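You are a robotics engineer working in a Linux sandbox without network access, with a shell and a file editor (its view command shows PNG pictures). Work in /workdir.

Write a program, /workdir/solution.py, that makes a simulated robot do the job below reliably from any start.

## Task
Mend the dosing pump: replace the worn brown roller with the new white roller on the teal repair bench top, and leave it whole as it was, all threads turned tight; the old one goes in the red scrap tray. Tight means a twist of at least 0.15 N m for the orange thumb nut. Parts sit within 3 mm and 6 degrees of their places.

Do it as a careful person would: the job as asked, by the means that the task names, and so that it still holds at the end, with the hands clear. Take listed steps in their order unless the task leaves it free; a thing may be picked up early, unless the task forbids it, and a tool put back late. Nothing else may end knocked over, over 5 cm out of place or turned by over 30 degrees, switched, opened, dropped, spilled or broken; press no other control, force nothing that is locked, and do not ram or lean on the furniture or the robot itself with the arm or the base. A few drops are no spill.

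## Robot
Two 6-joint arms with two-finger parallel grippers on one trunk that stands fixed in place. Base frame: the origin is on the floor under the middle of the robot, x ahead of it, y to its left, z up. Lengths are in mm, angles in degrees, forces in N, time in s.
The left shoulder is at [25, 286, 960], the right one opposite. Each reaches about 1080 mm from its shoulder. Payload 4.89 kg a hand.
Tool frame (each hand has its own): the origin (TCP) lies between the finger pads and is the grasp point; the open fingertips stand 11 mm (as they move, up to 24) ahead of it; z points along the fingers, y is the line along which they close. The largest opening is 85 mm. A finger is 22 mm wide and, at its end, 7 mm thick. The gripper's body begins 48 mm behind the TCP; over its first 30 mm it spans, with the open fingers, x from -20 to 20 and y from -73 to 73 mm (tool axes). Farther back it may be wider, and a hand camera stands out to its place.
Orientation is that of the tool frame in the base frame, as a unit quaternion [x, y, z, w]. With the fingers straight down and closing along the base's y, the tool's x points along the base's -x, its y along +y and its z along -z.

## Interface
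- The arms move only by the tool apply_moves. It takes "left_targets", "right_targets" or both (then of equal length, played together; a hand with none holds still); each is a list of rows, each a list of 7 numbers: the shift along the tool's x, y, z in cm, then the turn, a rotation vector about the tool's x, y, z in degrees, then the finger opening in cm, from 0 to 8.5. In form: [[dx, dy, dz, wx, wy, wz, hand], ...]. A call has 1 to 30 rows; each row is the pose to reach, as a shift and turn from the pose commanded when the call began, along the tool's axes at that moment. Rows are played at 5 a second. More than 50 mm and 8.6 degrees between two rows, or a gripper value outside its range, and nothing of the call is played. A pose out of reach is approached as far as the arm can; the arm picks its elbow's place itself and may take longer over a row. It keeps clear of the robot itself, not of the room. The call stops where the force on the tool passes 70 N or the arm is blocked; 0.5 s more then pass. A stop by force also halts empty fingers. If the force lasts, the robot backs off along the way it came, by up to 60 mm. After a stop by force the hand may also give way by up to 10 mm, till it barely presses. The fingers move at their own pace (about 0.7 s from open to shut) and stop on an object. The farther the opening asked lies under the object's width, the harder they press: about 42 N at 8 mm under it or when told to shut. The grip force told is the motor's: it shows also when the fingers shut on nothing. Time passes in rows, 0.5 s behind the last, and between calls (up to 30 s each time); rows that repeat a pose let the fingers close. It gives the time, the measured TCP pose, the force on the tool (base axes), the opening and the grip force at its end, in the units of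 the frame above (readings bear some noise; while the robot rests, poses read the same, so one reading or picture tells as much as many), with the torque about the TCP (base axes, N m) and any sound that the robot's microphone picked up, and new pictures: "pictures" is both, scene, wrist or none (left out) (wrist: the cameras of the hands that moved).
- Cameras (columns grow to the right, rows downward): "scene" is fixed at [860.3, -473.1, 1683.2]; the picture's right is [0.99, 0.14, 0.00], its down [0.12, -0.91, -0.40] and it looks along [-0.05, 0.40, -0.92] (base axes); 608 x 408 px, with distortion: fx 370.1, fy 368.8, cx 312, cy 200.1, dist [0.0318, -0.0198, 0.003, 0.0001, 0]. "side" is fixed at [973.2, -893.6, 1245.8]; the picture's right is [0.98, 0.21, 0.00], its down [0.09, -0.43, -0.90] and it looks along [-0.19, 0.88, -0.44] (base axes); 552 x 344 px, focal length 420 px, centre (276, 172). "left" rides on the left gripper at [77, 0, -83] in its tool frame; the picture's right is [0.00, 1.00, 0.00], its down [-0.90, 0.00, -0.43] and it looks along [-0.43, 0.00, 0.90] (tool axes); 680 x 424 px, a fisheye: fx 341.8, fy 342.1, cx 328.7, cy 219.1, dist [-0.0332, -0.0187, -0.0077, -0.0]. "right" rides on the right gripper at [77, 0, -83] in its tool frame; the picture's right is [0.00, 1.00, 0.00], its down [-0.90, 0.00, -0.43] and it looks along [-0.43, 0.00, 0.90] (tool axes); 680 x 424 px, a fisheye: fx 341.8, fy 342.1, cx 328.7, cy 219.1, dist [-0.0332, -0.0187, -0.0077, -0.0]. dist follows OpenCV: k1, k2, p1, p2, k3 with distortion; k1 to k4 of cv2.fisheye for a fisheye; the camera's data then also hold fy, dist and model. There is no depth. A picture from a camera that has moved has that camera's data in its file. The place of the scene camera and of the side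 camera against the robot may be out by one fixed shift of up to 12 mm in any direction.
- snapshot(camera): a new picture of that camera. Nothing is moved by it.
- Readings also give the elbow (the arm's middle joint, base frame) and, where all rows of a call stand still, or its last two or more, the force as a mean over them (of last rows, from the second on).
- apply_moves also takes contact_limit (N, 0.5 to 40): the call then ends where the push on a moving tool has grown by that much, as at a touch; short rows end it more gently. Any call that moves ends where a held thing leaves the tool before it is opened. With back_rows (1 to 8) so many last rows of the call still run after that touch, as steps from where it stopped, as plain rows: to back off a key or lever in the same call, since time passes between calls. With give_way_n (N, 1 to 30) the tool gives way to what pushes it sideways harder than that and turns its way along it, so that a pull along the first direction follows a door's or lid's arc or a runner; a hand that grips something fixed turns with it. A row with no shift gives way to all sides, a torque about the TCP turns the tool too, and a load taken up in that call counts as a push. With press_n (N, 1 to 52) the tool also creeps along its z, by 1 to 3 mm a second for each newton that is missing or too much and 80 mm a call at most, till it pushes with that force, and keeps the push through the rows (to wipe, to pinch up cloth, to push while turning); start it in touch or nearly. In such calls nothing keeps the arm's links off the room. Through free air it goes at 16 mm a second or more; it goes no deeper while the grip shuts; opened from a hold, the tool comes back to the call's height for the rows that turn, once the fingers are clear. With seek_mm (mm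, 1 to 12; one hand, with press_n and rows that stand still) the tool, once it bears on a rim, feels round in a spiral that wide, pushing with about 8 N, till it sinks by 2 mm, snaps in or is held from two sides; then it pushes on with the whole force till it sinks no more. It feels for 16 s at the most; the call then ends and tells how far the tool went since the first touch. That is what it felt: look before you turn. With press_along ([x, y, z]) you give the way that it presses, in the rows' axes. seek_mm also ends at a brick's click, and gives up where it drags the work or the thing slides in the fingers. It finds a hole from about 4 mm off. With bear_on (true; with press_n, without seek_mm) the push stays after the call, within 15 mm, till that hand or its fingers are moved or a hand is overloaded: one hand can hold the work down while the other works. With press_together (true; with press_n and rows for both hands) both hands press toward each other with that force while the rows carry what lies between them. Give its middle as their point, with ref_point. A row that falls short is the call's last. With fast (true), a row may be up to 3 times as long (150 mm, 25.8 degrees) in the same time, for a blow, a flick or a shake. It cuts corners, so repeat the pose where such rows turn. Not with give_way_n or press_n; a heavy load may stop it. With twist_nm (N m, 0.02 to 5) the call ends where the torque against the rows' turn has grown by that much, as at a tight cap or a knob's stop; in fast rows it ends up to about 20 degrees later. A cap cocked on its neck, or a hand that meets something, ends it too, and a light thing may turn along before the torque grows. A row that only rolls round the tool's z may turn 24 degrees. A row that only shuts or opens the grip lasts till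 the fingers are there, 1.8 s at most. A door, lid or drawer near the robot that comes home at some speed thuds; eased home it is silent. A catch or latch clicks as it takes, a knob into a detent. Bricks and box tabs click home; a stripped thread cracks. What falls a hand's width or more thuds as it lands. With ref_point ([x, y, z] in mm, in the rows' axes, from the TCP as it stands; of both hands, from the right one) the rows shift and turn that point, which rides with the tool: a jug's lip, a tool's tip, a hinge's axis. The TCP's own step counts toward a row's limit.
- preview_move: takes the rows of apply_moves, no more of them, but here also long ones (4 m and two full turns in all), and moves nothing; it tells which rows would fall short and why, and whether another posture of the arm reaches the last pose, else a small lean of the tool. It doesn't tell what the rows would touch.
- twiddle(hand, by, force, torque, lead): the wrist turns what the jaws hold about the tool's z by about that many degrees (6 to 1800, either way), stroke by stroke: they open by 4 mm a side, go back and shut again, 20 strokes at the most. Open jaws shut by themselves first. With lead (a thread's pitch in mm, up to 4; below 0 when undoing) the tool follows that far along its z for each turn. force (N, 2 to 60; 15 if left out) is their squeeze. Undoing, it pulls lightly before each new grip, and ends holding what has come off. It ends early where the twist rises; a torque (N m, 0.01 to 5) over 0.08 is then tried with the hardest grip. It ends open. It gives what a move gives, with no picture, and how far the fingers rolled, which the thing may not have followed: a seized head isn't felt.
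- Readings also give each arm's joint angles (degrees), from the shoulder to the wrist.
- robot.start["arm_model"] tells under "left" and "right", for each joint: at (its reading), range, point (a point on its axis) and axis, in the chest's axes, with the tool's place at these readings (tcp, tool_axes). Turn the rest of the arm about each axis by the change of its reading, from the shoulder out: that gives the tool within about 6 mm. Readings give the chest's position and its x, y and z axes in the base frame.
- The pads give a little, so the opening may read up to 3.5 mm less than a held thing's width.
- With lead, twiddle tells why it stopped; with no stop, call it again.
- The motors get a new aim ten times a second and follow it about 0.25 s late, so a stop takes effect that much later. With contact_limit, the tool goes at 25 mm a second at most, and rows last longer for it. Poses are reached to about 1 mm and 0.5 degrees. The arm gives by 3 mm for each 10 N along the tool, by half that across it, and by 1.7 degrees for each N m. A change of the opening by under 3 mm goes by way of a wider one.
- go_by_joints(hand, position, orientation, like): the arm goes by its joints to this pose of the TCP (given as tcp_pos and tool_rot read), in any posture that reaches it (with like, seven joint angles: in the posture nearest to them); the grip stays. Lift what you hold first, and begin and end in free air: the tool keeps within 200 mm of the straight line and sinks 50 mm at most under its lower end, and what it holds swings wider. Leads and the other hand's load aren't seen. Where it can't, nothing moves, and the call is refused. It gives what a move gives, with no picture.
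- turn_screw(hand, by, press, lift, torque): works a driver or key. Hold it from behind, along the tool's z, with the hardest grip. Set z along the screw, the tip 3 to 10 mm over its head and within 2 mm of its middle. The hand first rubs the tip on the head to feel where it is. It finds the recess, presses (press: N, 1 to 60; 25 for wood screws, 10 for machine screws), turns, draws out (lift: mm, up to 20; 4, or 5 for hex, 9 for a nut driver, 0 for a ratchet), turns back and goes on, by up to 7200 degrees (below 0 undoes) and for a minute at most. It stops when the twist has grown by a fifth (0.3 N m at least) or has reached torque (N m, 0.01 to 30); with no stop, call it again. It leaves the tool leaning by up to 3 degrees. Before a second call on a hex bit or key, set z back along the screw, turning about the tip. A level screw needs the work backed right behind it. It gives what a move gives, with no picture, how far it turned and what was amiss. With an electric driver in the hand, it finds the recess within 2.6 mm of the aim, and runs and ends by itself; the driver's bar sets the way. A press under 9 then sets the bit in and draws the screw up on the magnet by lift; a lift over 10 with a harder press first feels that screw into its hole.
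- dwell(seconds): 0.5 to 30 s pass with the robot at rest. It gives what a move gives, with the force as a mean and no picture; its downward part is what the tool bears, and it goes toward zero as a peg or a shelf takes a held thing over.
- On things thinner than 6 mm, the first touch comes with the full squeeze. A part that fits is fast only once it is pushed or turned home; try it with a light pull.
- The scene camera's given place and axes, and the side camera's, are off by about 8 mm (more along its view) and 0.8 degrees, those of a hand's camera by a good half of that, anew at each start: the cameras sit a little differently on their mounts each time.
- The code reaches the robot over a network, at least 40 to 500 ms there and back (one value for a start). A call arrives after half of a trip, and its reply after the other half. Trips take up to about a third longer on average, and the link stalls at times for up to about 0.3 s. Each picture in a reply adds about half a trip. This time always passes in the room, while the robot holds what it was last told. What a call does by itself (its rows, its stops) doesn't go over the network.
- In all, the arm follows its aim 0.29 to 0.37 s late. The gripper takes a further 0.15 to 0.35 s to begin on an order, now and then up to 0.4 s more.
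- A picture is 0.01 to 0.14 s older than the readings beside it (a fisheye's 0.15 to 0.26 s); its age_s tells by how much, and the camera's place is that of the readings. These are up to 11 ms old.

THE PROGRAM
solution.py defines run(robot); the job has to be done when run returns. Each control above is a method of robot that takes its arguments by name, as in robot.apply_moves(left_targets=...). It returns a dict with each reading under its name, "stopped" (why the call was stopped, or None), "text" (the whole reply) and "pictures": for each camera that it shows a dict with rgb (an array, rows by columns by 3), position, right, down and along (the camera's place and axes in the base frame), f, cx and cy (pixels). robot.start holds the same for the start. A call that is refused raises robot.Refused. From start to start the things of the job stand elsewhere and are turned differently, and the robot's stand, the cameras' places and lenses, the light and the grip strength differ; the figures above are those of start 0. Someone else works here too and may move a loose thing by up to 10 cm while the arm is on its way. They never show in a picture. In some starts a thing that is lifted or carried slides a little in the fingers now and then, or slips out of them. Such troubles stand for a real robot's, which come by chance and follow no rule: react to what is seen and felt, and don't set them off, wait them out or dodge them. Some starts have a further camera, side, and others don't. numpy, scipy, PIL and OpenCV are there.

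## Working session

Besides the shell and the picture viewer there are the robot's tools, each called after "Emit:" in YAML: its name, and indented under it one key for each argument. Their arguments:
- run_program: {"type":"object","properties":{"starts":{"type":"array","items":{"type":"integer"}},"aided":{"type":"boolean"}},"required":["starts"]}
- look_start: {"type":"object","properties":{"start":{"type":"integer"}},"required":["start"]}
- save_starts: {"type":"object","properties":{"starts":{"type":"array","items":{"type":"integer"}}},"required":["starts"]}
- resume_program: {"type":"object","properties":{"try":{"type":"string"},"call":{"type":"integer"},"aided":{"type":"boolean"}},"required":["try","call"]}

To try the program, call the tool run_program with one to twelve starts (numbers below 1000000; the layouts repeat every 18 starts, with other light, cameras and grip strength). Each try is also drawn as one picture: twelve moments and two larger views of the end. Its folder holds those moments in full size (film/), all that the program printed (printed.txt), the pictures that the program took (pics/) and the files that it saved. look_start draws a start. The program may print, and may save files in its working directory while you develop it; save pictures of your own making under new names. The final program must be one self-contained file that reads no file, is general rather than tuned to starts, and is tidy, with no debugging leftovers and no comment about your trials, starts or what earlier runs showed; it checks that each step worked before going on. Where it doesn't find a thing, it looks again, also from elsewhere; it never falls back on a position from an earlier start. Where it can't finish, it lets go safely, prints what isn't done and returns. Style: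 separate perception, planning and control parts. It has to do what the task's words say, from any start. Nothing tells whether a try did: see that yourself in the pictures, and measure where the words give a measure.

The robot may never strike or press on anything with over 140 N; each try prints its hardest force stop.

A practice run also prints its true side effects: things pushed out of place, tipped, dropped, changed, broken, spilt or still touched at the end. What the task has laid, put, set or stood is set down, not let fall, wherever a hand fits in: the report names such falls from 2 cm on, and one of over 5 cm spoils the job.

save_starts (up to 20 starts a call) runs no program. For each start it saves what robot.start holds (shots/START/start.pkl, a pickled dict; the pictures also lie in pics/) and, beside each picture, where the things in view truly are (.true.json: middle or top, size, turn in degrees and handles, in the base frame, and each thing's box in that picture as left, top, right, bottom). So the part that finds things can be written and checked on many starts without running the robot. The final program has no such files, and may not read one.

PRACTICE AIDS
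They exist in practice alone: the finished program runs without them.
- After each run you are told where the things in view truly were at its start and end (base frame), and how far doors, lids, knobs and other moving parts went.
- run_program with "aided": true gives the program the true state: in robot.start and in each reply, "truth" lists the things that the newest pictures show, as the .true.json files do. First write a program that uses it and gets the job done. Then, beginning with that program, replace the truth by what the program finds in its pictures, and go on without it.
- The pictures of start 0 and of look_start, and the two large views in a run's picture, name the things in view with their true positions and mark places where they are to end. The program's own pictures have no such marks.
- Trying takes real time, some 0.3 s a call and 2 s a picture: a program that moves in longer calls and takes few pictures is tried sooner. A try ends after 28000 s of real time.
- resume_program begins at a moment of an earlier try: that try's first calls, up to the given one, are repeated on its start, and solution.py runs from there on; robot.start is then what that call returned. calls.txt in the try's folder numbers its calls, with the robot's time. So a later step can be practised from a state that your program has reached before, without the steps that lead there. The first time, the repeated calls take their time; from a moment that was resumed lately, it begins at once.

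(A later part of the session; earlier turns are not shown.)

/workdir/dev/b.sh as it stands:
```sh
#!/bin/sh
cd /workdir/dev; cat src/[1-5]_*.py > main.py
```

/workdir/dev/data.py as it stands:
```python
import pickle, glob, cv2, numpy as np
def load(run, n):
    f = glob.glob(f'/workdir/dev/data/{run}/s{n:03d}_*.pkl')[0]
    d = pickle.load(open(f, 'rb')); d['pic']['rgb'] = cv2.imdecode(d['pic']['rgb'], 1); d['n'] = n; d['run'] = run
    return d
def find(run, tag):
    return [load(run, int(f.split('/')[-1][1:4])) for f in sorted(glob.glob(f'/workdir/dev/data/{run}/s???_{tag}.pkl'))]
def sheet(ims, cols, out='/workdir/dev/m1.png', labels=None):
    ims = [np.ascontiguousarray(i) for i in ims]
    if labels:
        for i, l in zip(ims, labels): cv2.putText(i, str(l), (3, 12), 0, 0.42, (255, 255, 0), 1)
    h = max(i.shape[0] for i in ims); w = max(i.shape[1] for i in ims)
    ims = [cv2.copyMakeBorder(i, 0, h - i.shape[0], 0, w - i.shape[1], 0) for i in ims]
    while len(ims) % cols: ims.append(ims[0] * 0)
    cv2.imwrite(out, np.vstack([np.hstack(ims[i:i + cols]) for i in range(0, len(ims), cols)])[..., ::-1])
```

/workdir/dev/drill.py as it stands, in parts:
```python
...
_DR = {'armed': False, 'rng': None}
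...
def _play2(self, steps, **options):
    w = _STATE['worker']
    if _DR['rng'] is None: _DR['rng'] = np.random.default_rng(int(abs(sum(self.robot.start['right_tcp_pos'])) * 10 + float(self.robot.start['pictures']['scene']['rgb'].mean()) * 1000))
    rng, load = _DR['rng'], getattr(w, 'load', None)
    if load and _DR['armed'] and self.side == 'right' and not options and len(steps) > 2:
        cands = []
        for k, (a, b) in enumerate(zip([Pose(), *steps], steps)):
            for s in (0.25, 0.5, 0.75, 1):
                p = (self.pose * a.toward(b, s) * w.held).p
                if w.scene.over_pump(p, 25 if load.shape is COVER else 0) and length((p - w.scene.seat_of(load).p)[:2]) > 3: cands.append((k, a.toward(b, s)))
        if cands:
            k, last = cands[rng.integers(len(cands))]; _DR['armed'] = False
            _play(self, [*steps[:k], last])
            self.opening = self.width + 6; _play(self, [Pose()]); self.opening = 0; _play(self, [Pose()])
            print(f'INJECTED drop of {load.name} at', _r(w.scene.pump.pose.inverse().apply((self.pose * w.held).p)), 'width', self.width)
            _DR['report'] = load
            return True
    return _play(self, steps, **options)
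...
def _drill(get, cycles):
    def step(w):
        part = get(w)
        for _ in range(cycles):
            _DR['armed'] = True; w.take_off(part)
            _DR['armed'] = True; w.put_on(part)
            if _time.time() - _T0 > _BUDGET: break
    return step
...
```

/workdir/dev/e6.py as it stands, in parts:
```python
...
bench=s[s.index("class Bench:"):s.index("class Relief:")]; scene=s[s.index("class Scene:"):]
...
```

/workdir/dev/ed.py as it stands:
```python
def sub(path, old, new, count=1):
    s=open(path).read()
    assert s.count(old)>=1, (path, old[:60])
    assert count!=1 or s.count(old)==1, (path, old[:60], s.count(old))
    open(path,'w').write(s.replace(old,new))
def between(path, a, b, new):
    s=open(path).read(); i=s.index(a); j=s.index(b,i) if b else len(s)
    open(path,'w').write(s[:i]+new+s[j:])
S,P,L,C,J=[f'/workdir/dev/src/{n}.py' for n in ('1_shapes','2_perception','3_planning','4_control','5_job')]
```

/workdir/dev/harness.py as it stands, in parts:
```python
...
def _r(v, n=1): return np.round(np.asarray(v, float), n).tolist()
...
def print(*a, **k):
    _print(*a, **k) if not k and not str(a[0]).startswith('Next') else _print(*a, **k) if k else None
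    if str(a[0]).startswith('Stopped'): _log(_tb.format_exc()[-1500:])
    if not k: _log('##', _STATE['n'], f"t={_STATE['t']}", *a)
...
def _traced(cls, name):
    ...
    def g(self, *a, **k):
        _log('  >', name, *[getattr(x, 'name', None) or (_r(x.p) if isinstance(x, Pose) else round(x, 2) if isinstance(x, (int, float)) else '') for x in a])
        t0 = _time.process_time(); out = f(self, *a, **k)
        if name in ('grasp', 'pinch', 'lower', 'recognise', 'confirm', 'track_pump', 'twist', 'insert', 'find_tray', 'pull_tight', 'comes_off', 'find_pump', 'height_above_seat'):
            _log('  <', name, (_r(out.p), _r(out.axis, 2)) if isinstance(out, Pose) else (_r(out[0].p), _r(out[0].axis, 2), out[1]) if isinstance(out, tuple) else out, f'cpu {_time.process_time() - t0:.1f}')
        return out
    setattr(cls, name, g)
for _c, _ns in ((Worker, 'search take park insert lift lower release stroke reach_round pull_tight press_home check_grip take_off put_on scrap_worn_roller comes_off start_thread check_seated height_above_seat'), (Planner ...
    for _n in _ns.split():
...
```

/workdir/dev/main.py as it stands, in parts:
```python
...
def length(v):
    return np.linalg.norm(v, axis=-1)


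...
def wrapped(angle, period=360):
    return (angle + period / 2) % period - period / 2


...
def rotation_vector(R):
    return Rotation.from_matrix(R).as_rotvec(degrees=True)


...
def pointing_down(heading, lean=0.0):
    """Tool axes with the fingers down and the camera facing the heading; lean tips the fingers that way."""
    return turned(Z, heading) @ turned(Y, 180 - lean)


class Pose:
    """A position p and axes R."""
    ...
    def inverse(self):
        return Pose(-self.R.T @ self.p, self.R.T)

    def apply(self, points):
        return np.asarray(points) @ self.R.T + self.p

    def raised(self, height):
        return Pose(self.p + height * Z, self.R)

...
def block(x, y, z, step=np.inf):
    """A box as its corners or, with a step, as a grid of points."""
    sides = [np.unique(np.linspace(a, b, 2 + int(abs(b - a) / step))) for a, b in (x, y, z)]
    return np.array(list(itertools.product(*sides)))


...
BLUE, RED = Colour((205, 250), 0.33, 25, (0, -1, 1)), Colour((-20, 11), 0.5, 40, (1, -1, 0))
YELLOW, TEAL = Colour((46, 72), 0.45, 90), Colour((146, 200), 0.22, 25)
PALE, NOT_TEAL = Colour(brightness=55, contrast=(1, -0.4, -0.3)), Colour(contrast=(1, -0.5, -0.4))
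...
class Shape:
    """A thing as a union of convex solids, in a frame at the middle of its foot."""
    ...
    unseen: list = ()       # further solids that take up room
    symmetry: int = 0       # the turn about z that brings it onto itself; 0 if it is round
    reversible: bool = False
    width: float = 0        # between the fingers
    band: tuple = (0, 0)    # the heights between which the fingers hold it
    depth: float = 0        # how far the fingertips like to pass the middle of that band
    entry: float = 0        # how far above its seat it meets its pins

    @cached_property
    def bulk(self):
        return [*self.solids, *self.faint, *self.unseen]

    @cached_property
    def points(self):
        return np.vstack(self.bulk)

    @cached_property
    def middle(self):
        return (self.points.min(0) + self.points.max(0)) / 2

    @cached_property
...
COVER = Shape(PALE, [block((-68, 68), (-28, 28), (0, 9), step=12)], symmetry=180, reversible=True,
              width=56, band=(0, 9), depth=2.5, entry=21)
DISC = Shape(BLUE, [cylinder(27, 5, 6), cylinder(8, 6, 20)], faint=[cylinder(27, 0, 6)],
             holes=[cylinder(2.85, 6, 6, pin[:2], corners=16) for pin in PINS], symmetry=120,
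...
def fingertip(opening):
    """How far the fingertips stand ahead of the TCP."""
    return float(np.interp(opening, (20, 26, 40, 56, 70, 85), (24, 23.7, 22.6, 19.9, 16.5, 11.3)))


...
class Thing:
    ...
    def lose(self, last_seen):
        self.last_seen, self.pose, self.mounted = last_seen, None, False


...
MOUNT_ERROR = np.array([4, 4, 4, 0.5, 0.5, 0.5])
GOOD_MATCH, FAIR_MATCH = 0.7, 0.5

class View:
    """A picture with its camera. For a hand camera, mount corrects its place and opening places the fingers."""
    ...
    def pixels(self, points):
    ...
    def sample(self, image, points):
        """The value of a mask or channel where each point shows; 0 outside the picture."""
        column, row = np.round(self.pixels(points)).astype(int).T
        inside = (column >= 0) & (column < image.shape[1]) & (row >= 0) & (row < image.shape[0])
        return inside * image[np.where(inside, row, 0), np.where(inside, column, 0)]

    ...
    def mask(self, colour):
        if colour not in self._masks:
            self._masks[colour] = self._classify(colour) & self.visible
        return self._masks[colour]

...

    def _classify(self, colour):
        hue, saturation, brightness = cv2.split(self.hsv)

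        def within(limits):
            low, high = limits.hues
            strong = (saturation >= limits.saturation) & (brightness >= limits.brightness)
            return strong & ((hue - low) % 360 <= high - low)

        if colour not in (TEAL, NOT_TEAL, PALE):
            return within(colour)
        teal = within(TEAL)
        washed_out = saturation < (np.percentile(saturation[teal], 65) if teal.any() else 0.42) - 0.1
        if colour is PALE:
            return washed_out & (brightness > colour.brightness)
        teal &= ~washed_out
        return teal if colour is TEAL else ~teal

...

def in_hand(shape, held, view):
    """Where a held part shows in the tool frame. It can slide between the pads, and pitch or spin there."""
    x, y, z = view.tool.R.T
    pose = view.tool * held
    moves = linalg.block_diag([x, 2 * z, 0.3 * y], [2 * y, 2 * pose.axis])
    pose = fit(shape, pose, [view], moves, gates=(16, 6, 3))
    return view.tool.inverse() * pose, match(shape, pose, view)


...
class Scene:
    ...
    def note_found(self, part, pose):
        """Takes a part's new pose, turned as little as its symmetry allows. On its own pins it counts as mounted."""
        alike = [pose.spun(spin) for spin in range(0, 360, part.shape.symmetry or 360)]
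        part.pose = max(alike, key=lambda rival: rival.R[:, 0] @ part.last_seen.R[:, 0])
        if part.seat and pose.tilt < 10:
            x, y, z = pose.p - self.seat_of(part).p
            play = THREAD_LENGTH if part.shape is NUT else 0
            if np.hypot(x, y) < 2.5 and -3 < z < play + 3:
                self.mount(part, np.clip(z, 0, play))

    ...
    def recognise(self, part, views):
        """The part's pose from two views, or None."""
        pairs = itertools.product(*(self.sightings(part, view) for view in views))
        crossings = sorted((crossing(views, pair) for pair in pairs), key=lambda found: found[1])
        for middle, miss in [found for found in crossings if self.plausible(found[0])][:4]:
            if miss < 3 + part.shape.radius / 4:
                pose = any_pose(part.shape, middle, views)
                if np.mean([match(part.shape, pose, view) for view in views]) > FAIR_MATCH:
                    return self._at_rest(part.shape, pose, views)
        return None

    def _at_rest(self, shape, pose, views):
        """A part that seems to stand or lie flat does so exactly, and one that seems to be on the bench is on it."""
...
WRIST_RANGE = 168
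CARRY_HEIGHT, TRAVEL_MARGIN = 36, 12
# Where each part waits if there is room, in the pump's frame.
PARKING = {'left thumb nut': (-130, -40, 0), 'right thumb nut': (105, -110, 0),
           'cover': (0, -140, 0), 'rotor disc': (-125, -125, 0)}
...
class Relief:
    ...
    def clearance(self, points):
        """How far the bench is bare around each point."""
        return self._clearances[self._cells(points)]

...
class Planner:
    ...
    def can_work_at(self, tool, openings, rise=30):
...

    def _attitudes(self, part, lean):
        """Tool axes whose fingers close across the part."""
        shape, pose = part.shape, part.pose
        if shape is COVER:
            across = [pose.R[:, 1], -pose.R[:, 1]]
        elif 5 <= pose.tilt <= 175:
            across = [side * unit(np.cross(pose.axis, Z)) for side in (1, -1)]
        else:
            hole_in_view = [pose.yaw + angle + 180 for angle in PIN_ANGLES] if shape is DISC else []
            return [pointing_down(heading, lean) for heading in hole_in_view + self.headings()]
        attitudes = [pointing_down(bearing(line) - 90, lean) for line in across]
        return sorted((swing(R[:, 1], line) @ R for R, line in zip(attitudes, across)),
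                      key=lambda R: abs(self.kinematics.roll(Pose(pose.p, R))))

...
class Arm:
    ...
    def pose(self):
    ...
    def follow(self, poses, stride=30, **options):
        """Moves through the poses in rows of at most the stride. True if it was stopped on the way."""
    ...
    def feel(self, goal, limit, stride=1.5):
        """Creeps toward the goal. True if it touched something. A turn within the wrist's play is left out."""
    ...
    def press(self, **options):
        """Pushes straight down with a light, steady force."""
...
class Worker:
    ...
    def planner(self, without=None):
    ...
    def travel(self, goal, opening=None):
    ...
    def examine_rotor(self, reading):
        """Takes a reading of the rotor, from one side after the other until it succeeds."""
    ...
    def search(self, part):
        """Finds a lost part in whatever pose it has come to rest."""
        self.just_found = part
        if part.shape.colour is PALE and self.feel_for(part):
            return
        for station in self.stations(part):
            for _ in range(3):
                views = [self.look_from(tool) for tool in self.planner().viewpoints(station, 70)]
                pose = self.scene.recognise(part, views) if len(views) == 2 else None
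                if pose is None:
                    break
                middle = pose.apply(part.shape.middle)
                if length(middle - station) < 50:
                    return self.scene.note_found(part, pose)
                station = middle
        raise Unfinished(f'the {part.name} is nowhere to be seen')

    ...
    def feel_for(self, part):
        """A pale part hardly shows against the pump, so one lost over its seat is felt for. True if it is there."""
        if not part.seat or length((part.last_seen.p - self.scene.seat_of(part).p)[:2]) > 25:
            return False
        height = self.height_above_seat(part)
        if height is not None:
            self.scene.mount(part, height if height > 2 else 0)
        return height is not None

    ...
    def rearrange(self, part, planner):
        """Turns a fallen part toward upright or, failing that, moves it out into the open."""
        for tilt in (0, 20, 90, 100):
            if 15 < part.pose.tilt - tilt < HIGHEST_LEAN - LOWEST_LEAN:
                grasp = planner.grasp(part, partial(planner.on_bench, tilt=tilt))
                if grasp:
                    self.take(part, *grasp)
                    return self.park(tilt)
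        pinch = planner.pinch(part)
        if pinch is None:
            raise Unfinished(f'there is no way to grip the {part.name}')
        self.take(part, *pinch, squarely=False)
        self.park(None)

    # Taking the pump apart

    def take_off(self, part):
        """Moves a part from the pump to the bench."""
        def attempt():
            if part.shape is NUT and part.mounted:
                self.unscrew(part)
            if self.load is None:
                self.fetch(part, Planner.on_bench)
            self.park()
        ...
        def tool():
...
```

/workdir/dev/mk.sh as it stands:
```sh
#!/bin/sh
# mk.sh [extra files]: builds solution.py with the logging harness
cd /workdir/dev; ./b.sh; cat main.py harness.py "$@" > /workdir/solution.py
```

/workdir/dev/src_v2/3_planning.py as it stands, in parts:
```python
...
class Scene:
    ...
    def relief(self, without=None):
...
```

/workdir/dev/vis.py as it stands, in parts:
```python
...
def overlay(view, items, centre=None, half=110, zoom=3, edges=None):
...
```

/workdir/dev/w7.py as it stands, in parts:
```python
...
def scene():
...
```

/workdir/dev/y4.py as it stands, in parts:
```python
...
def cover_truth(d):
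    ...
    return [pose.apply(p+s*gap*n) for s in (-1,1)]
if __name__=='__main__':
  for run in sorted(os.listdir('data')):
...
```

```bash
cd /workdir/dev; cat > y5.py <<'E'
from data import *; from vis import *
from y4 import cover_truth
import time, sys
HAZE_TINT, HAZE_SHARE = np.array([1.38, 0.89, 0.95]), 0.62
COVER_RIM = np.array([[x, side * 28, 0, 0, side, 0] for side in (-1, 1) for x in np.linspace(-60, 60, 11)]
                     + [[side * 68, y, 0, side, 0, 0] for side in (-1, 1) for y in np.linspace(-21, 21, 5)])
def haze(view, p, R, gap):
    rim, outward = COVER_RIM[:, :3], COVER_RIM[:, 3:]
    camera = np.einsum('mi,mij->mj', view.pose.p - p, R)[:, None]
    top = (((camera - rim) * outward).sum(2) > 0) != (camera[..., 2] > 0)
    rim = rim + (9 * top - 4.5)[..., None] * Z
    image = view.rgb * view.visible[..., None]
    def colours(points):
        points = (np.einsum('mij,mkj->mki', R, points) + p[:, None]).reshape(-1, 3)
        column, row = np.round(view.pixels(points)).astype(int).T
        inside = (column >= 0) & (column < image.shape[1]) & (row >= 0) & (row < image.shape[0])
        return inside[:, None] * image[np.where(inside, row, 0), np.where(inside, column, 0)]
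    inner, outer = colours(rim - gap * outward), colours(rim + gap * outward)
    grey = HAZE_SHARE * HAZE_TINT * view.teal
    added = inner - (1 - HAZE_SHARE) * outer
    misfit = length(added - np.clip(added @ grey / (grey @ grey), 0.8, 1.2)[:, None] * grey)
    step = length(inner - outer)
    e = np.maximum(step - misfit, 0) / (step + misfit + 6) * outer.any(1)
    return e.reshape(len(p), -1).mean(1)
def search(pump, views, seed=0, n0=20000, verbose=False):
    rng = np.random.default_rng(seed)
    for v in views: v.teal = np.median(v.rgb[v.mask(TEAL)], axis=0)
    spread = np.array([8, 35, 15, 35, 4, 8.])
    x = (0, -20, 70, 0, 0, 0) + spread * rng.normal(size=(n0, 6))
    def poses(x):
        R = Rotation.from_euler('xyz', x[:, 3:], degrees=True).as_matrix()
        return pump.apply(x[:, :3]), pump.R @ R
    for gap, keep in ((6, 200), (5, 100), (4, 60), (3.5, 40), (3, 30), (2.5, 20), (2, 20), (1.5, 10), (1.2, 10), (1, 10), (1, 10)):
        s = np.concatenate([np.mean([haze(v, *poses(c), gap) for v in views], axis=0) for c in np.array_split(x, 1 + len(x) // 3000)])
        best = x[np.argsort(-s)[:keep]]
        if verbose: print(gap, s.max().round(2), best[0].round(1))
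        x = np.vstack([best, np.repeat(best, 3000 // keep, axis=0) + gap * np.array([.7, .5, .5, 1.2, .5, .5]) * rng.normal(size=(3000 // keep * keep, 6)) * rng.uniform(0.2, 1, (3000 // keep * keep, 1))])
    p, R = poses(best[:1])
    return Pose(p[0] - R[0] @ COVER.middle, R[0]), s.max(), best[0]
def test(run, ns, seed=0, verbose=False):
    ds = [load(run, n) for n in ns]; views = [View(d['pic'], d['mount'], d['w']) for d in ds]
    pump = Pose(*ds[-1]['pump']); t0 = time.time(); pose, s, x = search(pump, views, seed, verbose=verbose)
    tr = next(filter(None, map(cover_truth, ds)), None)
    print(run, ns, 'score %.2f' % s, x.round(1), 'truth', tr and (pump.inverse().apply(tr.apply(COVER.middle)).round(0), round(tr.tilt)), '%.1fs' % (time.time() - t0), flush=True)
    return views, pose
if __name__ == '__main__':
    v, p = test('r19_45', (131, 134), verbose=True)
    ims = [overlay(w, [(COVER, p)], half=200, zoom=1.5) for w in v]
    for seed in (1, 2): test('r19_45', (131, 134), seed)
    for seed in (0, 1): v, p = test('r19_45', (138, 141), seed)
    v, p = test('r19_42', (164,)); ims += [overlay(w, [(COVER, p)], half=200, zoom=1.5) for w in v]
    test('r19_42', (176, 179)); test('r19_44', (130, 133)); test('r19_43', (142, 145))
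    sheet(ims, 3)
E
python y5.py
```

```text
6 0.66 [  7.6 -29.6  56.8  46.9  -2.2  -4.2]
5 0.64 [  7.6 -29.6  56.8  46.9  -2.2  -4.2]
4 0.69 [ -0.2 -31.8  68.4  47.8  -2.3  -0.4]
3.5 0.7 [ -0.6 -31.7  67.8  47.   -2.3  -0. ]
3 0.71 [  2.6 -31.   65.4  43.1  -3.    0. ]
2.5 0.7 [  1.9 -31.4  65.6  44.5  -2.7  -0.1]
2 0.69 [  2.7 -32.1  67.3  45.2   0.7  -0. ]
1.5 0.7 [  2.5 -32.8  65.1  45.7  -0.9  -0. ]
1.2 0.71 [  2.2 -32.9  65.4  45.7  -0.5  -0.1]
1 0.69 [  2.1 -32.7  65.5  45.8  -0.5  -0.1]
1 0.69 [  2.2 -32.8  65.7  45.2  -0.2   0. ]
r19_45 (131, 134) score 0.69 [  2.2 -32.8  65.7  45.2  -0.2   0. ] truth (array([  3., -33.,  67.]), 44) 5.0s
r19_45 (131, 134) score 0.69 [  2.5 -32.6  66.1  45.3   0.5   0.2] truth (array([  3., -33.,  67.]), 44) 4.6s
r19_45 (131, 134) score 0.69 [  2.2 -32.7  65.7  45.3  -0.1   0.1] truth (array([  3., -33.,  67.]), 44) 4.4s
r19_45 (138, 141) score 0.70 [  1.9 -33.   66.1  45.   -0.3   0.3] truth (array([  3., -33.,  67.]), 44) 4.2s
r19_45 (138, 141) score 0.69 [  2.  -32.9  66.3  45.   -0.1   0.2] truth (array([  3., -33.,  67.]), 44) 3.8s
r19_42 (164,) score 0.60 [  4.7 -39.2  59.8  35.6  -1.6   0.4] truth (array([  4., -39.,  63.]), 36) 1.9s
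r19_42 (176, 179) score 0.32 [-2.8 29.  49.9 -8.9 -0.4 -0.3] truth (array([  -7., -104.,    4.]), 0) 4.1s
r19_44 (130, 133) score 0.50 [  1.9 -87.5  11.7  -5.7   7.2  -0.2] truth (array([  2., -89.,   5.]), 0) 4.1s
r19_43 (142, 145) score 0.37 [ -4.2 -97.2  48.7   2.7 -10.9  -2.9] truth (array([  -5., -102.,    4.]), 0) 3.8s
```

```bash
cd /workdir/dev; ls ../runs/020_start2016/pics/*right.png | sed 's/.*\///' | tr '\n' ' '; cat > y6.py <<'E'
from data import *; from vis import *
import json, sys
def pic(run,name):
    j=json.load(open(f'/workdir/runs/{run}/pics/{name}.json')); j['rgb']=cv2.imread(f'/workdir/runs/{run}/pics/{name}.png')[...,::-1]; return j
if __name__=='__main__':
    run='020_start2016'; names=sorted(f.split('/')[-1][:-4] for f in glob.glob(f'/workdir/runs/{run}/pics/*right.png'))[-9:]
    print(pic(run,names[0]).keys())
    sheet([cv2.resize(pic(run,n)['rgb'][::-1,::-1],None,fx=.62,fy=.62,interpolation=cv2.INTER_AREA) for n in names],3,labels=names)
E
python y6.py
```

```text
000_right.png 006_right.png 010_right.png 013_right.png 017_right.png 021_right.png 026_right.png 030_right.png 034_right.png 038_right.png 042_right.png 046_right.png 096_right.png 100_right.png 145_right.png 148_right.png 162_right.png 165_right.png 168_right.png 181_right.png 185_right.png 188_right.png 197_right.png 203_right.png 206_right.png 213_right.png 216_right.png 219_right.png 230_right.png 236_right.png 240_right.png 243_right.png 250_right.png 254_right.png 260_right.png 263_right.png 267_right.png 271_right.png 274_right.png 277_right.png 281_right.png 287_right.png 290_right.png 298_right.png 301_right.png 304_right.png 307_right.png 312_right.png 321_right.png 324_right.png dict_keys(['position', 'right', 'down', 'along', 'f', 'cx', 'cy', 'fy', 'dist', 'model',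 'age_s', 'rgb'])
```

View /workdir/dev/m1.png

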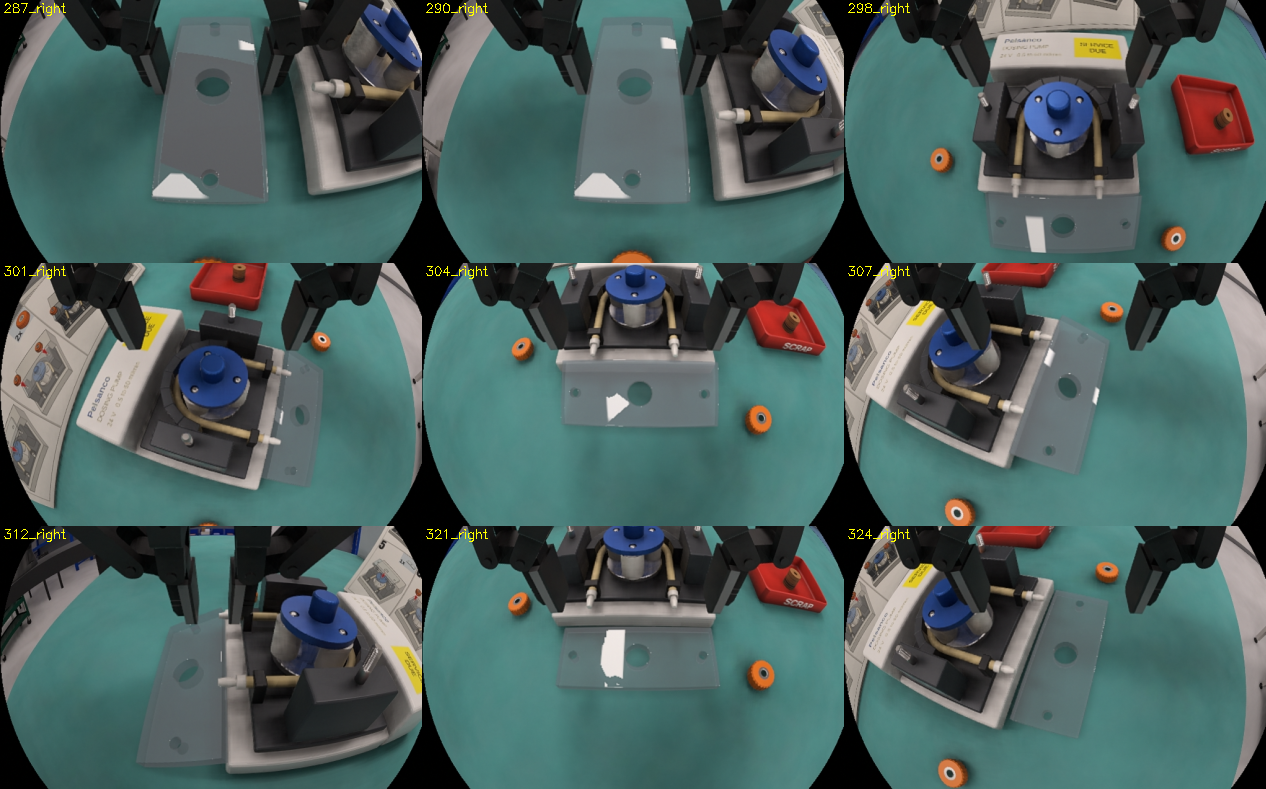

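```bash
cd /workdir/dev; cat > p1.py <<'E'
from ed import *
sub(S, '''DISC = Shape(BLUE,''', '''# Points round the cover's edge, from its middle, each with its way outward.
COVER_RIM = np.array([((x, side * 28, 0), side * Y) for side in (-1, 1) for x in np.linspace(-60, 60, 11)]
                     + [((side * 68, y, 0), side * X) for side in (-1, 1) for y in np.linspace(-21, 21, 5)])
# The clear cover draws what lies behind it by that share toward a grey, given in parts of the bench's colour.
HAZE_SHARE, HAZE_GREY = 0.62, np.array([1.38, 0.89, 0.95])
DISC = Shape(BLUE,''')
sub(P, '''        """The value of a mask or channel where each point shows; 0 outside the picture."""''', '''        """The value of a mask or picture where each point shows; 0 outside the picture."""''')
sub(P, '''        return inside * image[np.where(inside, row, 0), np.where(inside, column, 0)]''', '''        return (inside * image[np.where(inside, row, 0), np.where(inside, column, 0)].T).T''')
sub(P, '''    def _classify(self, colour):''', '''    @cached_property
    def bench_colour(self):
        return np.median(self.rgb[self.mask(TEAL)], axis=0) if self.mask(TEAL).any() else self.rgb.mean((0, 1))

    def _classify(self, colour):''')
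sub(P, '''def in_hand(shape''', '''def haziness(view, middles, axes, gap):
    """For each of many poses of the cover, how well the inside of its outline looks like the outside through haze."""
    rim, outward = COVER_RIM.transpose(1, 0, 2)
    camera = (view.pose.p - middles)[:, None] @ axes
    upper = (((camera - rim) * outward).sum(2) > 0) != (camera[..., 2] > 0)
    rim = rim + np.where(upper[..., None], COVER.middle, -COVER.middle)
    probes = [(rim + side * gap * outward) @ axes.transpose(0, 2, 1) + middles[:, None] for side in (-1, 1)]
    inner, outer = (view.sample(view.rgb * view.visible[..., None], points.reshape(-1, 3)) for points in probes)
    added, grey = inner - (1 - HAZE_SHARE) * outer, HAZE_SHARE * HAZE_GREY * view.bench_colour
    misfit = length(added - np.outer(np.clip(added @ grey / (grey @ grey), 0.8, 1.2), grey))
    change = length(inner - outer) * outer.any(1)
    return (np.maximum(change - misfit, 0) / (change + misfit + 6)).reshape(len(middles), -1).mean(1)


def cover_on_pump(pump, views):
    """The pose of the cover lying or leaning on the pump, or None. Random poses close in on the haze, step by step."""
    def poses(x):
        angles = np.c_[wrapped(x[:, 3], 180), x[:, 4:]]
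        return pump.apply(x[:, :3]), pump.R @ Rotation.from_euler('xyz', angles, degrees=True).as_matrix()

    noise = np.random.default_rng(0).normal
    rivals = noise((0, -35, 58, 10, 0, 0), (8, 35, 20, 35, 4, 8), (30000, 6))
    for gap in (6, 5, 4, 3.5, 3, 2.5, 2, 1.5, 1.2, 1, 1):
        scores = np.concatenate([np.mean([haziness(view, *poses(batch), gap) for view in views], axis=0)
                                 for batch in np.array_split(rivals, 10)])
        best = rivals[np.argsort(-scores)[:int(6 * gap ** 2)]]
        offspring = np.resize(best, (3000, 6)) + noise(0, 0.3 * gap, (3000, 6)) * (1.4, 1, 1, 2.4, 1, 1)
        rivals = np.vstack([best, offspring])
    middles, axes = poses(best)
    return Pose(middles[0], axes[0]) * Pose(-COVER.middle) if scores.max() > FAIR_HAZE else None


def in_hand(shape''')
sub(P, 'GOOD_MATCH, FAIR_MATCH = 0.7, 0.5', 'GOOD_MATCH, FAIR_MATCH, FAIR_HAZE = 0.7, 0.5, 0.45')
sub(P, '''                    return self._at_rest(part.shape, pose, views)
        return None
''', '''                    return self._at_rest(part.shape, pose, views)
        return cover_on_pump(self.pump.pose, views) if part is self.cover else None
''')
sub(L, '''    def _attitudes(self, part, lean):''', '''    def drag(self, part):
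        """A tool pose with the fingertips on the cover, and a shift that takes it out into the open; or None."""
        points = part.pose.apply(part.shape.points)
        if part.shape is not COVER or part.pose.tilt > 35 or points[:, 2].min() > self.relief.level + 6:
            return None
        shifts = sorted(block((-60, 60), (-60, 60), (0, 0), step=8), key=length)
        shift = max(shifts, key=lambda shift: min(self.relief.clearance(points + shift).min(), 25))
        top = part.pose.apply(2 * part.shape.middle) + fingertip(DRAG_OPENING) * Z
        for heading in (part.pose.yaw + 90, part.pose.yaw - 90):
            tools = [Pose(point, pointing_down(heading)) for point in (top, top + shift)]
            if all(self.can_work_at(tool, [DRAG_OPENING]) for tool in tools):
                return tools[0], shift
        return None

    def _attitudes(self, part, lean):''')
sub(L, 'CARRY_HEIGHT, TRAVEL_MARGIN = 36, 12\n', 'CARRY_HEIGHT, TRAVEL_MARGIN = 36, 12\nDRAG_OPENING = 40\n')
sub(C, '''        pinch = planner.pinch(part)
        if pinch is None:''', '''        drag = planner.drag(part)
        if drag:
            return self.drag(part, *drag)
        pinch = planner.pinch(part)
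        if pinch is None:''')
sub(C, '''    # Taking the pump apart
''', '''    def drag(self, part, tool, shift):
        """Presses on the part with the fingertips and slides it along the bench."""
        arm = self.arm
        self.travel(tool.raised(25), DRAG_OPENING)
        if arm.feel(tool.raised(-6), 5):
            arm.press()
            arm.follow([Pose(arm.pose.p + shift, arm.pose.R)], 3, press_n=10)
        arm.follow([arm.pose.raised(30)], 12)
        part.lose(Pose(part.pose.p + shift, part.pose.R))
        self.search(part)

    # Taking the pump apart
''')
sub(C, "if part.shape.colour is PALE and self.feel_for(part):", "if part is self.scene.new_roller and self.feel_for(part):")
sub(C, '''"""A pale part hardly shows against the pump, so one lost over its seat is felt for. True if it is there."""''', '''"""A white roller hardly shows in the pump, so one lost over its seat is felt for. True if it is there."""''')
E
python p1.py; ./b.sh; cat > y7.py <<'E'
from data import *; from vis import *
from y4 import cover_truth
import main, time, os, sys
last={}
h=main.haziness
def run_pair(run, ns):
    ds=[load(run,n) for n in ns]; views=[View(d['pic'],ds[-1]['mount'] if ds[-1]['mount'].any() else MOUNT,d['w']) for d in ds]
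    pump=PUMPP; main.FAIR_HAZE=0; t0=time.time()
    pose=cover_on_pump(pump,views); s=np.mean([haziness(v,pose.apply(COVER.middle)[None],pose.R[None],1)[0] for v in views])
    tr=next(filter(None,map(cover_truth,ds)),None); inv=pump.inverse()
    print(run,ns,'score %.2f'%s,inv.apply(pose.apply(COVER.middle)).round(1),rotation_vector(inv.R@pose.R).round(1),'truth',tr and (inv.apply(tr.apply(COVER.middle)).round(0),round(tr.tilt)),'%.1fs'%(time.time()-t0),flush=True)
for run in sorted(os.listdir('data'))[int(sys.argv[1])::2]:
    if not run.startswith(('r14','r18','r19')): continue
    fs=[int(f.split('/')[-1][1:4]) for f in sorted(glob.glob(f'data/{run}/s*_right.pkl'))]
    d=next(d for d in (load(run,n) for n in fs) if d['mount'].any()); MOUNT=d['mount']; d=load(run,fs[12]); PUMPP=Pose(*d['pump'])
    run_pair(run,(fs[2],fs[3]))
    if run=='r19_45': run_pair(run,(131,134)); run_pair(run,(138,141))
    if run=='r19_44': run_pair(run,(130,133))
    if run=='r19_43': run_pair(run,(142,145))
    if run=='r19_42': run_pair(run,(176,179)); run_pair(run,(131,134))
    if run.startswith('r1') and not run.startswith('r19'):
        ok=[n for n in fs[12:] if (lambda d: d['w']>80 and length((d['p']-PUMPP.p)[:2])<60 and (cover_truth(d) is None or cover_truth(d).p[2]<750))(load(run,n))]
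        if len(ok)>1: run_pair(run,ok[:2])
E
(python y7.py 0 > y7a.log 2>&1 &  python y7.py 1 > y7b.log 2>&1; wait); sort y7a.log y7b.log
```

```text
r14_34 (11, 14) score 0.63 [-0.4 -0.4 70. ] [-1.1  0.7  0.4] truth (array([ 0.,  0., 70.]), 0) 5.2s
r14_34 [134, 152] score 0.36 [-1.1 46.4 18.6] [21.4  6.6  3.2] truth (array([  11., -140.,    4.]), 0) 5.7s
r14_35 (11, 14) score 0.63 [ 0.5  0.3 68.8] [-0.5  1.2  0.5] truth (array([-0., -1., 70.]), 0) 6.2s
r14_35 [134, 152] score 0.36 [ 4.1 37.7 34.7] [ 2.3 -2.2 -1.7] truth (array([  10., -140.,    4.]), 0) 5.4s
r14_36 (11, 14) score 0.58 [ 1.   0.2 68.5] [-0.1  2.   0.6] truth (array([ 0., -0., 70.]), 0) 6.0s
r14_36 [137, 155] score 0.36 [-0.8 28.4 43.6] [68.5 -0.4 -0.1] truth (array([   9., -141.,    4.]), 0) 5.5s
r14_37 (12, 15) score 0.61 [ 0.5  0.2 68.9] [-1.5  1.4  0.8] truth (array([-0.,  0., 70.]), 0) 5.4s
r14_37 [135, 153] score 0.38 [ 1.3 28.4 43.6] [66.  -0.3 -0.1] truth (array([  11., -140.,    4.]), 0) 6.3s
r14_38 (11, 14) score 0.63 [ 0.5 -0.1 69.2] [-0.7  1.4  0.4] truth (array([ 1.,  0., 70.]), 0) 5.2s
r14_38 [135, 153] score 0.36 [-3.  27.  52.5] [-9.6 -6.8 -6.9] truth (array([  10., -139.,    4.]), 0) 4.8s
r14_39 (11, 14) score 0.61 [ 1.   0.1 68.5] [0.4 1.6 0.7] truth (array([ 0., -1., 70.]), 0) 6.1s
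r14_39 [134, 152] score 0.36 [-1.9 31.5 40.2] [67.5  1.5 -0.1] truth (array([  10., -141.,    4.]), 0) 5.3s
r14_40 (11, 14) score 0.63 [ 0.8  0.3 68.6] [0.  1.1 0.5] truth (array([ 0.,  0., 70.]), 0) 4.9s
r14_40 [135, 153] score 0.36 [-2.4 35.4 33.4] [35.9 -8.6 -3.7] truth (array([   9., -141.,    4.]), 0) 5.8s
r14_41 (11, 14) score 0.63 [ 0.6  0.4 68.9] [-1.4  1.5  0.7] truth (array([ 0., -0., 70.]), 0) 5.1s
r14_41 [134, 152] score 0.36 [ 3.7 30.4 45.1] [-1.5  8.2  6.9] truth (array([  10., -140.,    4.]), 0) 4.6s
r18_1000 (11, 14) score 0.61 [ 0.4 -0.  69.1] [-1.5  1.3  0.6] truth (array([ 0.,  0., 70.]), 0) 4.9s
r18_1000 [134, 152] score 0.36 [ 0.4 28.1 44.1] [68.9 -0.3 -0.4] truth (array([  10., -140.,    4.]), 0) 5.3s
r18_1013 (11, 14) score 0.62 [-3.3  0.4 68.3] [-0.  -0.4 -0.2] truth (array([ 0., -0., 70.]), 0) 5.2s
r18_1013 [134, 152] score 0.34 [-3.  36.6 31.2] [34.  -7.9 -3.4] truth (array([  10., -140.,    4.]), 0) 4.6s
r18_1016 (11, 14) score 0.62 [-3.5 -0.1 69.4] [-0.2 -0.   0.2] truth (array([-0., -0., 70.]), 0) 5.3s
r18_1016 [146, 164] score 0.35 [ 1.3 36.9 35.1] [ 0.4 -1.1 -1. ] truth (array([  10., -140.,    4.]), 0) 4.9s
r18_1027 (11, 14) score 0.62 [ 0.7 -0.2 69.1] [-1.1  1.9  0.8] truth (array([ 0.,  0., 71.]), 0) 4.8s
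r18_1027 [133, 151] score 0.32 [   5.3 -126.8   17. ] [-39.4  14.1   2.8] truth (array([  -1., -130.,    5.]), 0) 5.6s
r18_1029 (11, 14) score 0.69 [ 0.4 -0.3 69.6] [-1.2  0.3  0.3] truth (array([-1., -0., 70.]), 0) 4.7s
r18_1029 [135, 153] score 0.34 [ -1.2 -56.5  31.3] [-88.5  -1.   -1.2] truth (array([   8., -141.,    4.]), 0) 4.6s
r18_1031 (11, 14) score 0.60 [ 1.  -0.  68.9] [-1.2  1.6  0.4] truth (array([-0., -0., 70.]), 0) 4.7s
r18_1031 [134, 152] score 0.36 [ -3.5 -44.5  36.3] [64.5  5.5 -2.2] truth (array([  10., -140.,    4.]), 0) 4.8s
r18_1039 (11, 14) score 0.60 [-3.2 -0.2 69.9] [-1.6  1.3  0.6] truth (array([ 0., -1., 70.]), 0) 4.4s
r18_1039 [135, 153] score 0.34 [-5.3 32.2 41.4] [ 1.7 -8.1 -6.8] truth (array([  10., -141.,    4.]), 0) 4.6s
r18_1050 (11, 14) score 0.58 [-2.7 -0.2 69.9] [-1.   0.   0.1] truth (array([ 0., -0., 70.]), 0) 4.4s
r18_1050 [136, 154] score 0.36 [-3.5 27.8 49.9] [-5.7 -2.  -2. ] truth (array([  10., -140.,    4.]), 0) 4.5s
r19_42 (11, 14) score 0.63 [-3.6  0.1 69.6] [-1.2  1.1  0.4] truth (array([ 1., -0., 70.]), 0) 4.5s
r19_42 (131, 134) score 0.66 [   1.3 -118.7    3.7] [ 0.1 -0.6  6.8] truth (array([   2., -119.,    4.]), 0) 4.6s
r19_42 (176, 179) score 0.54 [  -6.2 -102.9    4.1] [  0.9  -1.4 -10.2] truth (array([  -6., -104.,    4.]), 0) 4.5s
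r19_43 (11, 14) score 0.59 [ 1.4  0.3 68.9] [-1.1  2.3  0.9] truth (array([-1., -0., 70.]), 0) 4.4s
r19_43 (142, 145) score 0.61 [  -2.8 -100.7    2.8] [ 1.4  1.2 -3.9] truth (array([  -4., -101.,    4.]), 0) 4.5s
r19_44 (11, 14) score 0.63 [ 0.9  0.2 68.7] [-0.7  1.6  0.7] truth (array([ 0.,  0., 71.]), 0) 4.3s
r19_44 (130, 133) score 0.68 [  2.6 -89.7   3.5] [-1.7  0.6  1.1] truth (array([  2., -90.,   5.]), 0) 4.5s
r19_45 (11, 14) score 0.60 [-3.2 -0.4 70.3] [-1.7  0.8  0.3] truth (array([ 0.,  0., 70.]), 0) 4.7s
r19_45 (131, 134) score 0.69 [  2.3 -32.6  65.9] [45.7 -0.2  0. ] truth (array([  3., -33.,  67.]), 44) 4.8s
r19_45 (138, 141) score 0.70 [  2.3 -32.5  65.7] [44.8 -0.3  0.4] truth (array([  3., -33.,  67.]), 44) 4.5s
```

```bash
cd /workdir/dev; cat > p2.py <<'E'
from ed import *
sub(P, "if np.hypot(x, y) < 2.5 and -3 < z < play + 3:", "if np.hypot(x, y) < 5 and -3 < z < play + 3:")
sub('harness.py', "(Planner, 'grasp pinch')", "(Planner, 'grasp pinch drag')")
sub('harness.py', "if name in ('grasp', 'pinch',", "if name in ('grasp', 'pinch', 'drag',")
sub('harness.py', "(_r(out[0].p), _r(out[0].axis, 2), out[1])", "(_r(out[0].p), _r(out[0].axis, 2), _r(out[1]))")
sub('drill.py', '''            k, last = cands[rng.integers(len(cands))]; _DR['armed'] = False''', '''            k, last = cands[rng.integers(len(cands))]; _DR['armed'] = False
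            if load.shape is COVER:
                ys = _DR.setdefault('ys', [])
                if not ys: ys += list(rng.permutation([-7, -16, -27, -38, -48, -58, -70]))
                y = ys.pop(); k, last = min(cands, key=lambda c: abs(w.scene.pump.pose.inverse().apply((self.pose * c[1] * w.held).p)[1] - y))''')
E
python p2.py; cat > mode_CD.py <<'E'
def _both(w):
    _drill(lambda w: w.scene.cover, 2)(w); w.take_off(w.scene.cover); w.examine_rotor(w.scene.measure_rotor); _drill(lambda w: w.scene.disc, 5)(w)
STEPS = STEPS[:3] + (('drill', _both),)
_BUDGET = 2400
E
./mk.sh drill.py mode_CD.py; cat fk2.py; timeout 500 python fake.py 0 2>&1 | tail -3
```

```text
import sys, os
os.makedirs('/tmp/fk'+sys.argv[1], exist_ok=True); os.chdir('/tmp/fk'+sys.argv[1]); os.system('rm -f *')
sys.path[:0]=['/workdir','/workdir/dev']
import fake, solution
f=fake.Fake(int(sys.argv[1]),seed=1); solution.run(f); print(f.verdict(), f.warn)
   !! off-centre grip nut call 339 [ 925. -192.  843.]
The pump is mended.
== 0 (True, [1, 1, 1, 1, 1, 1]) {'off-centre grip nut': 2} sim 569 calls 350 pics 47 seeks 0 cpu 43
```

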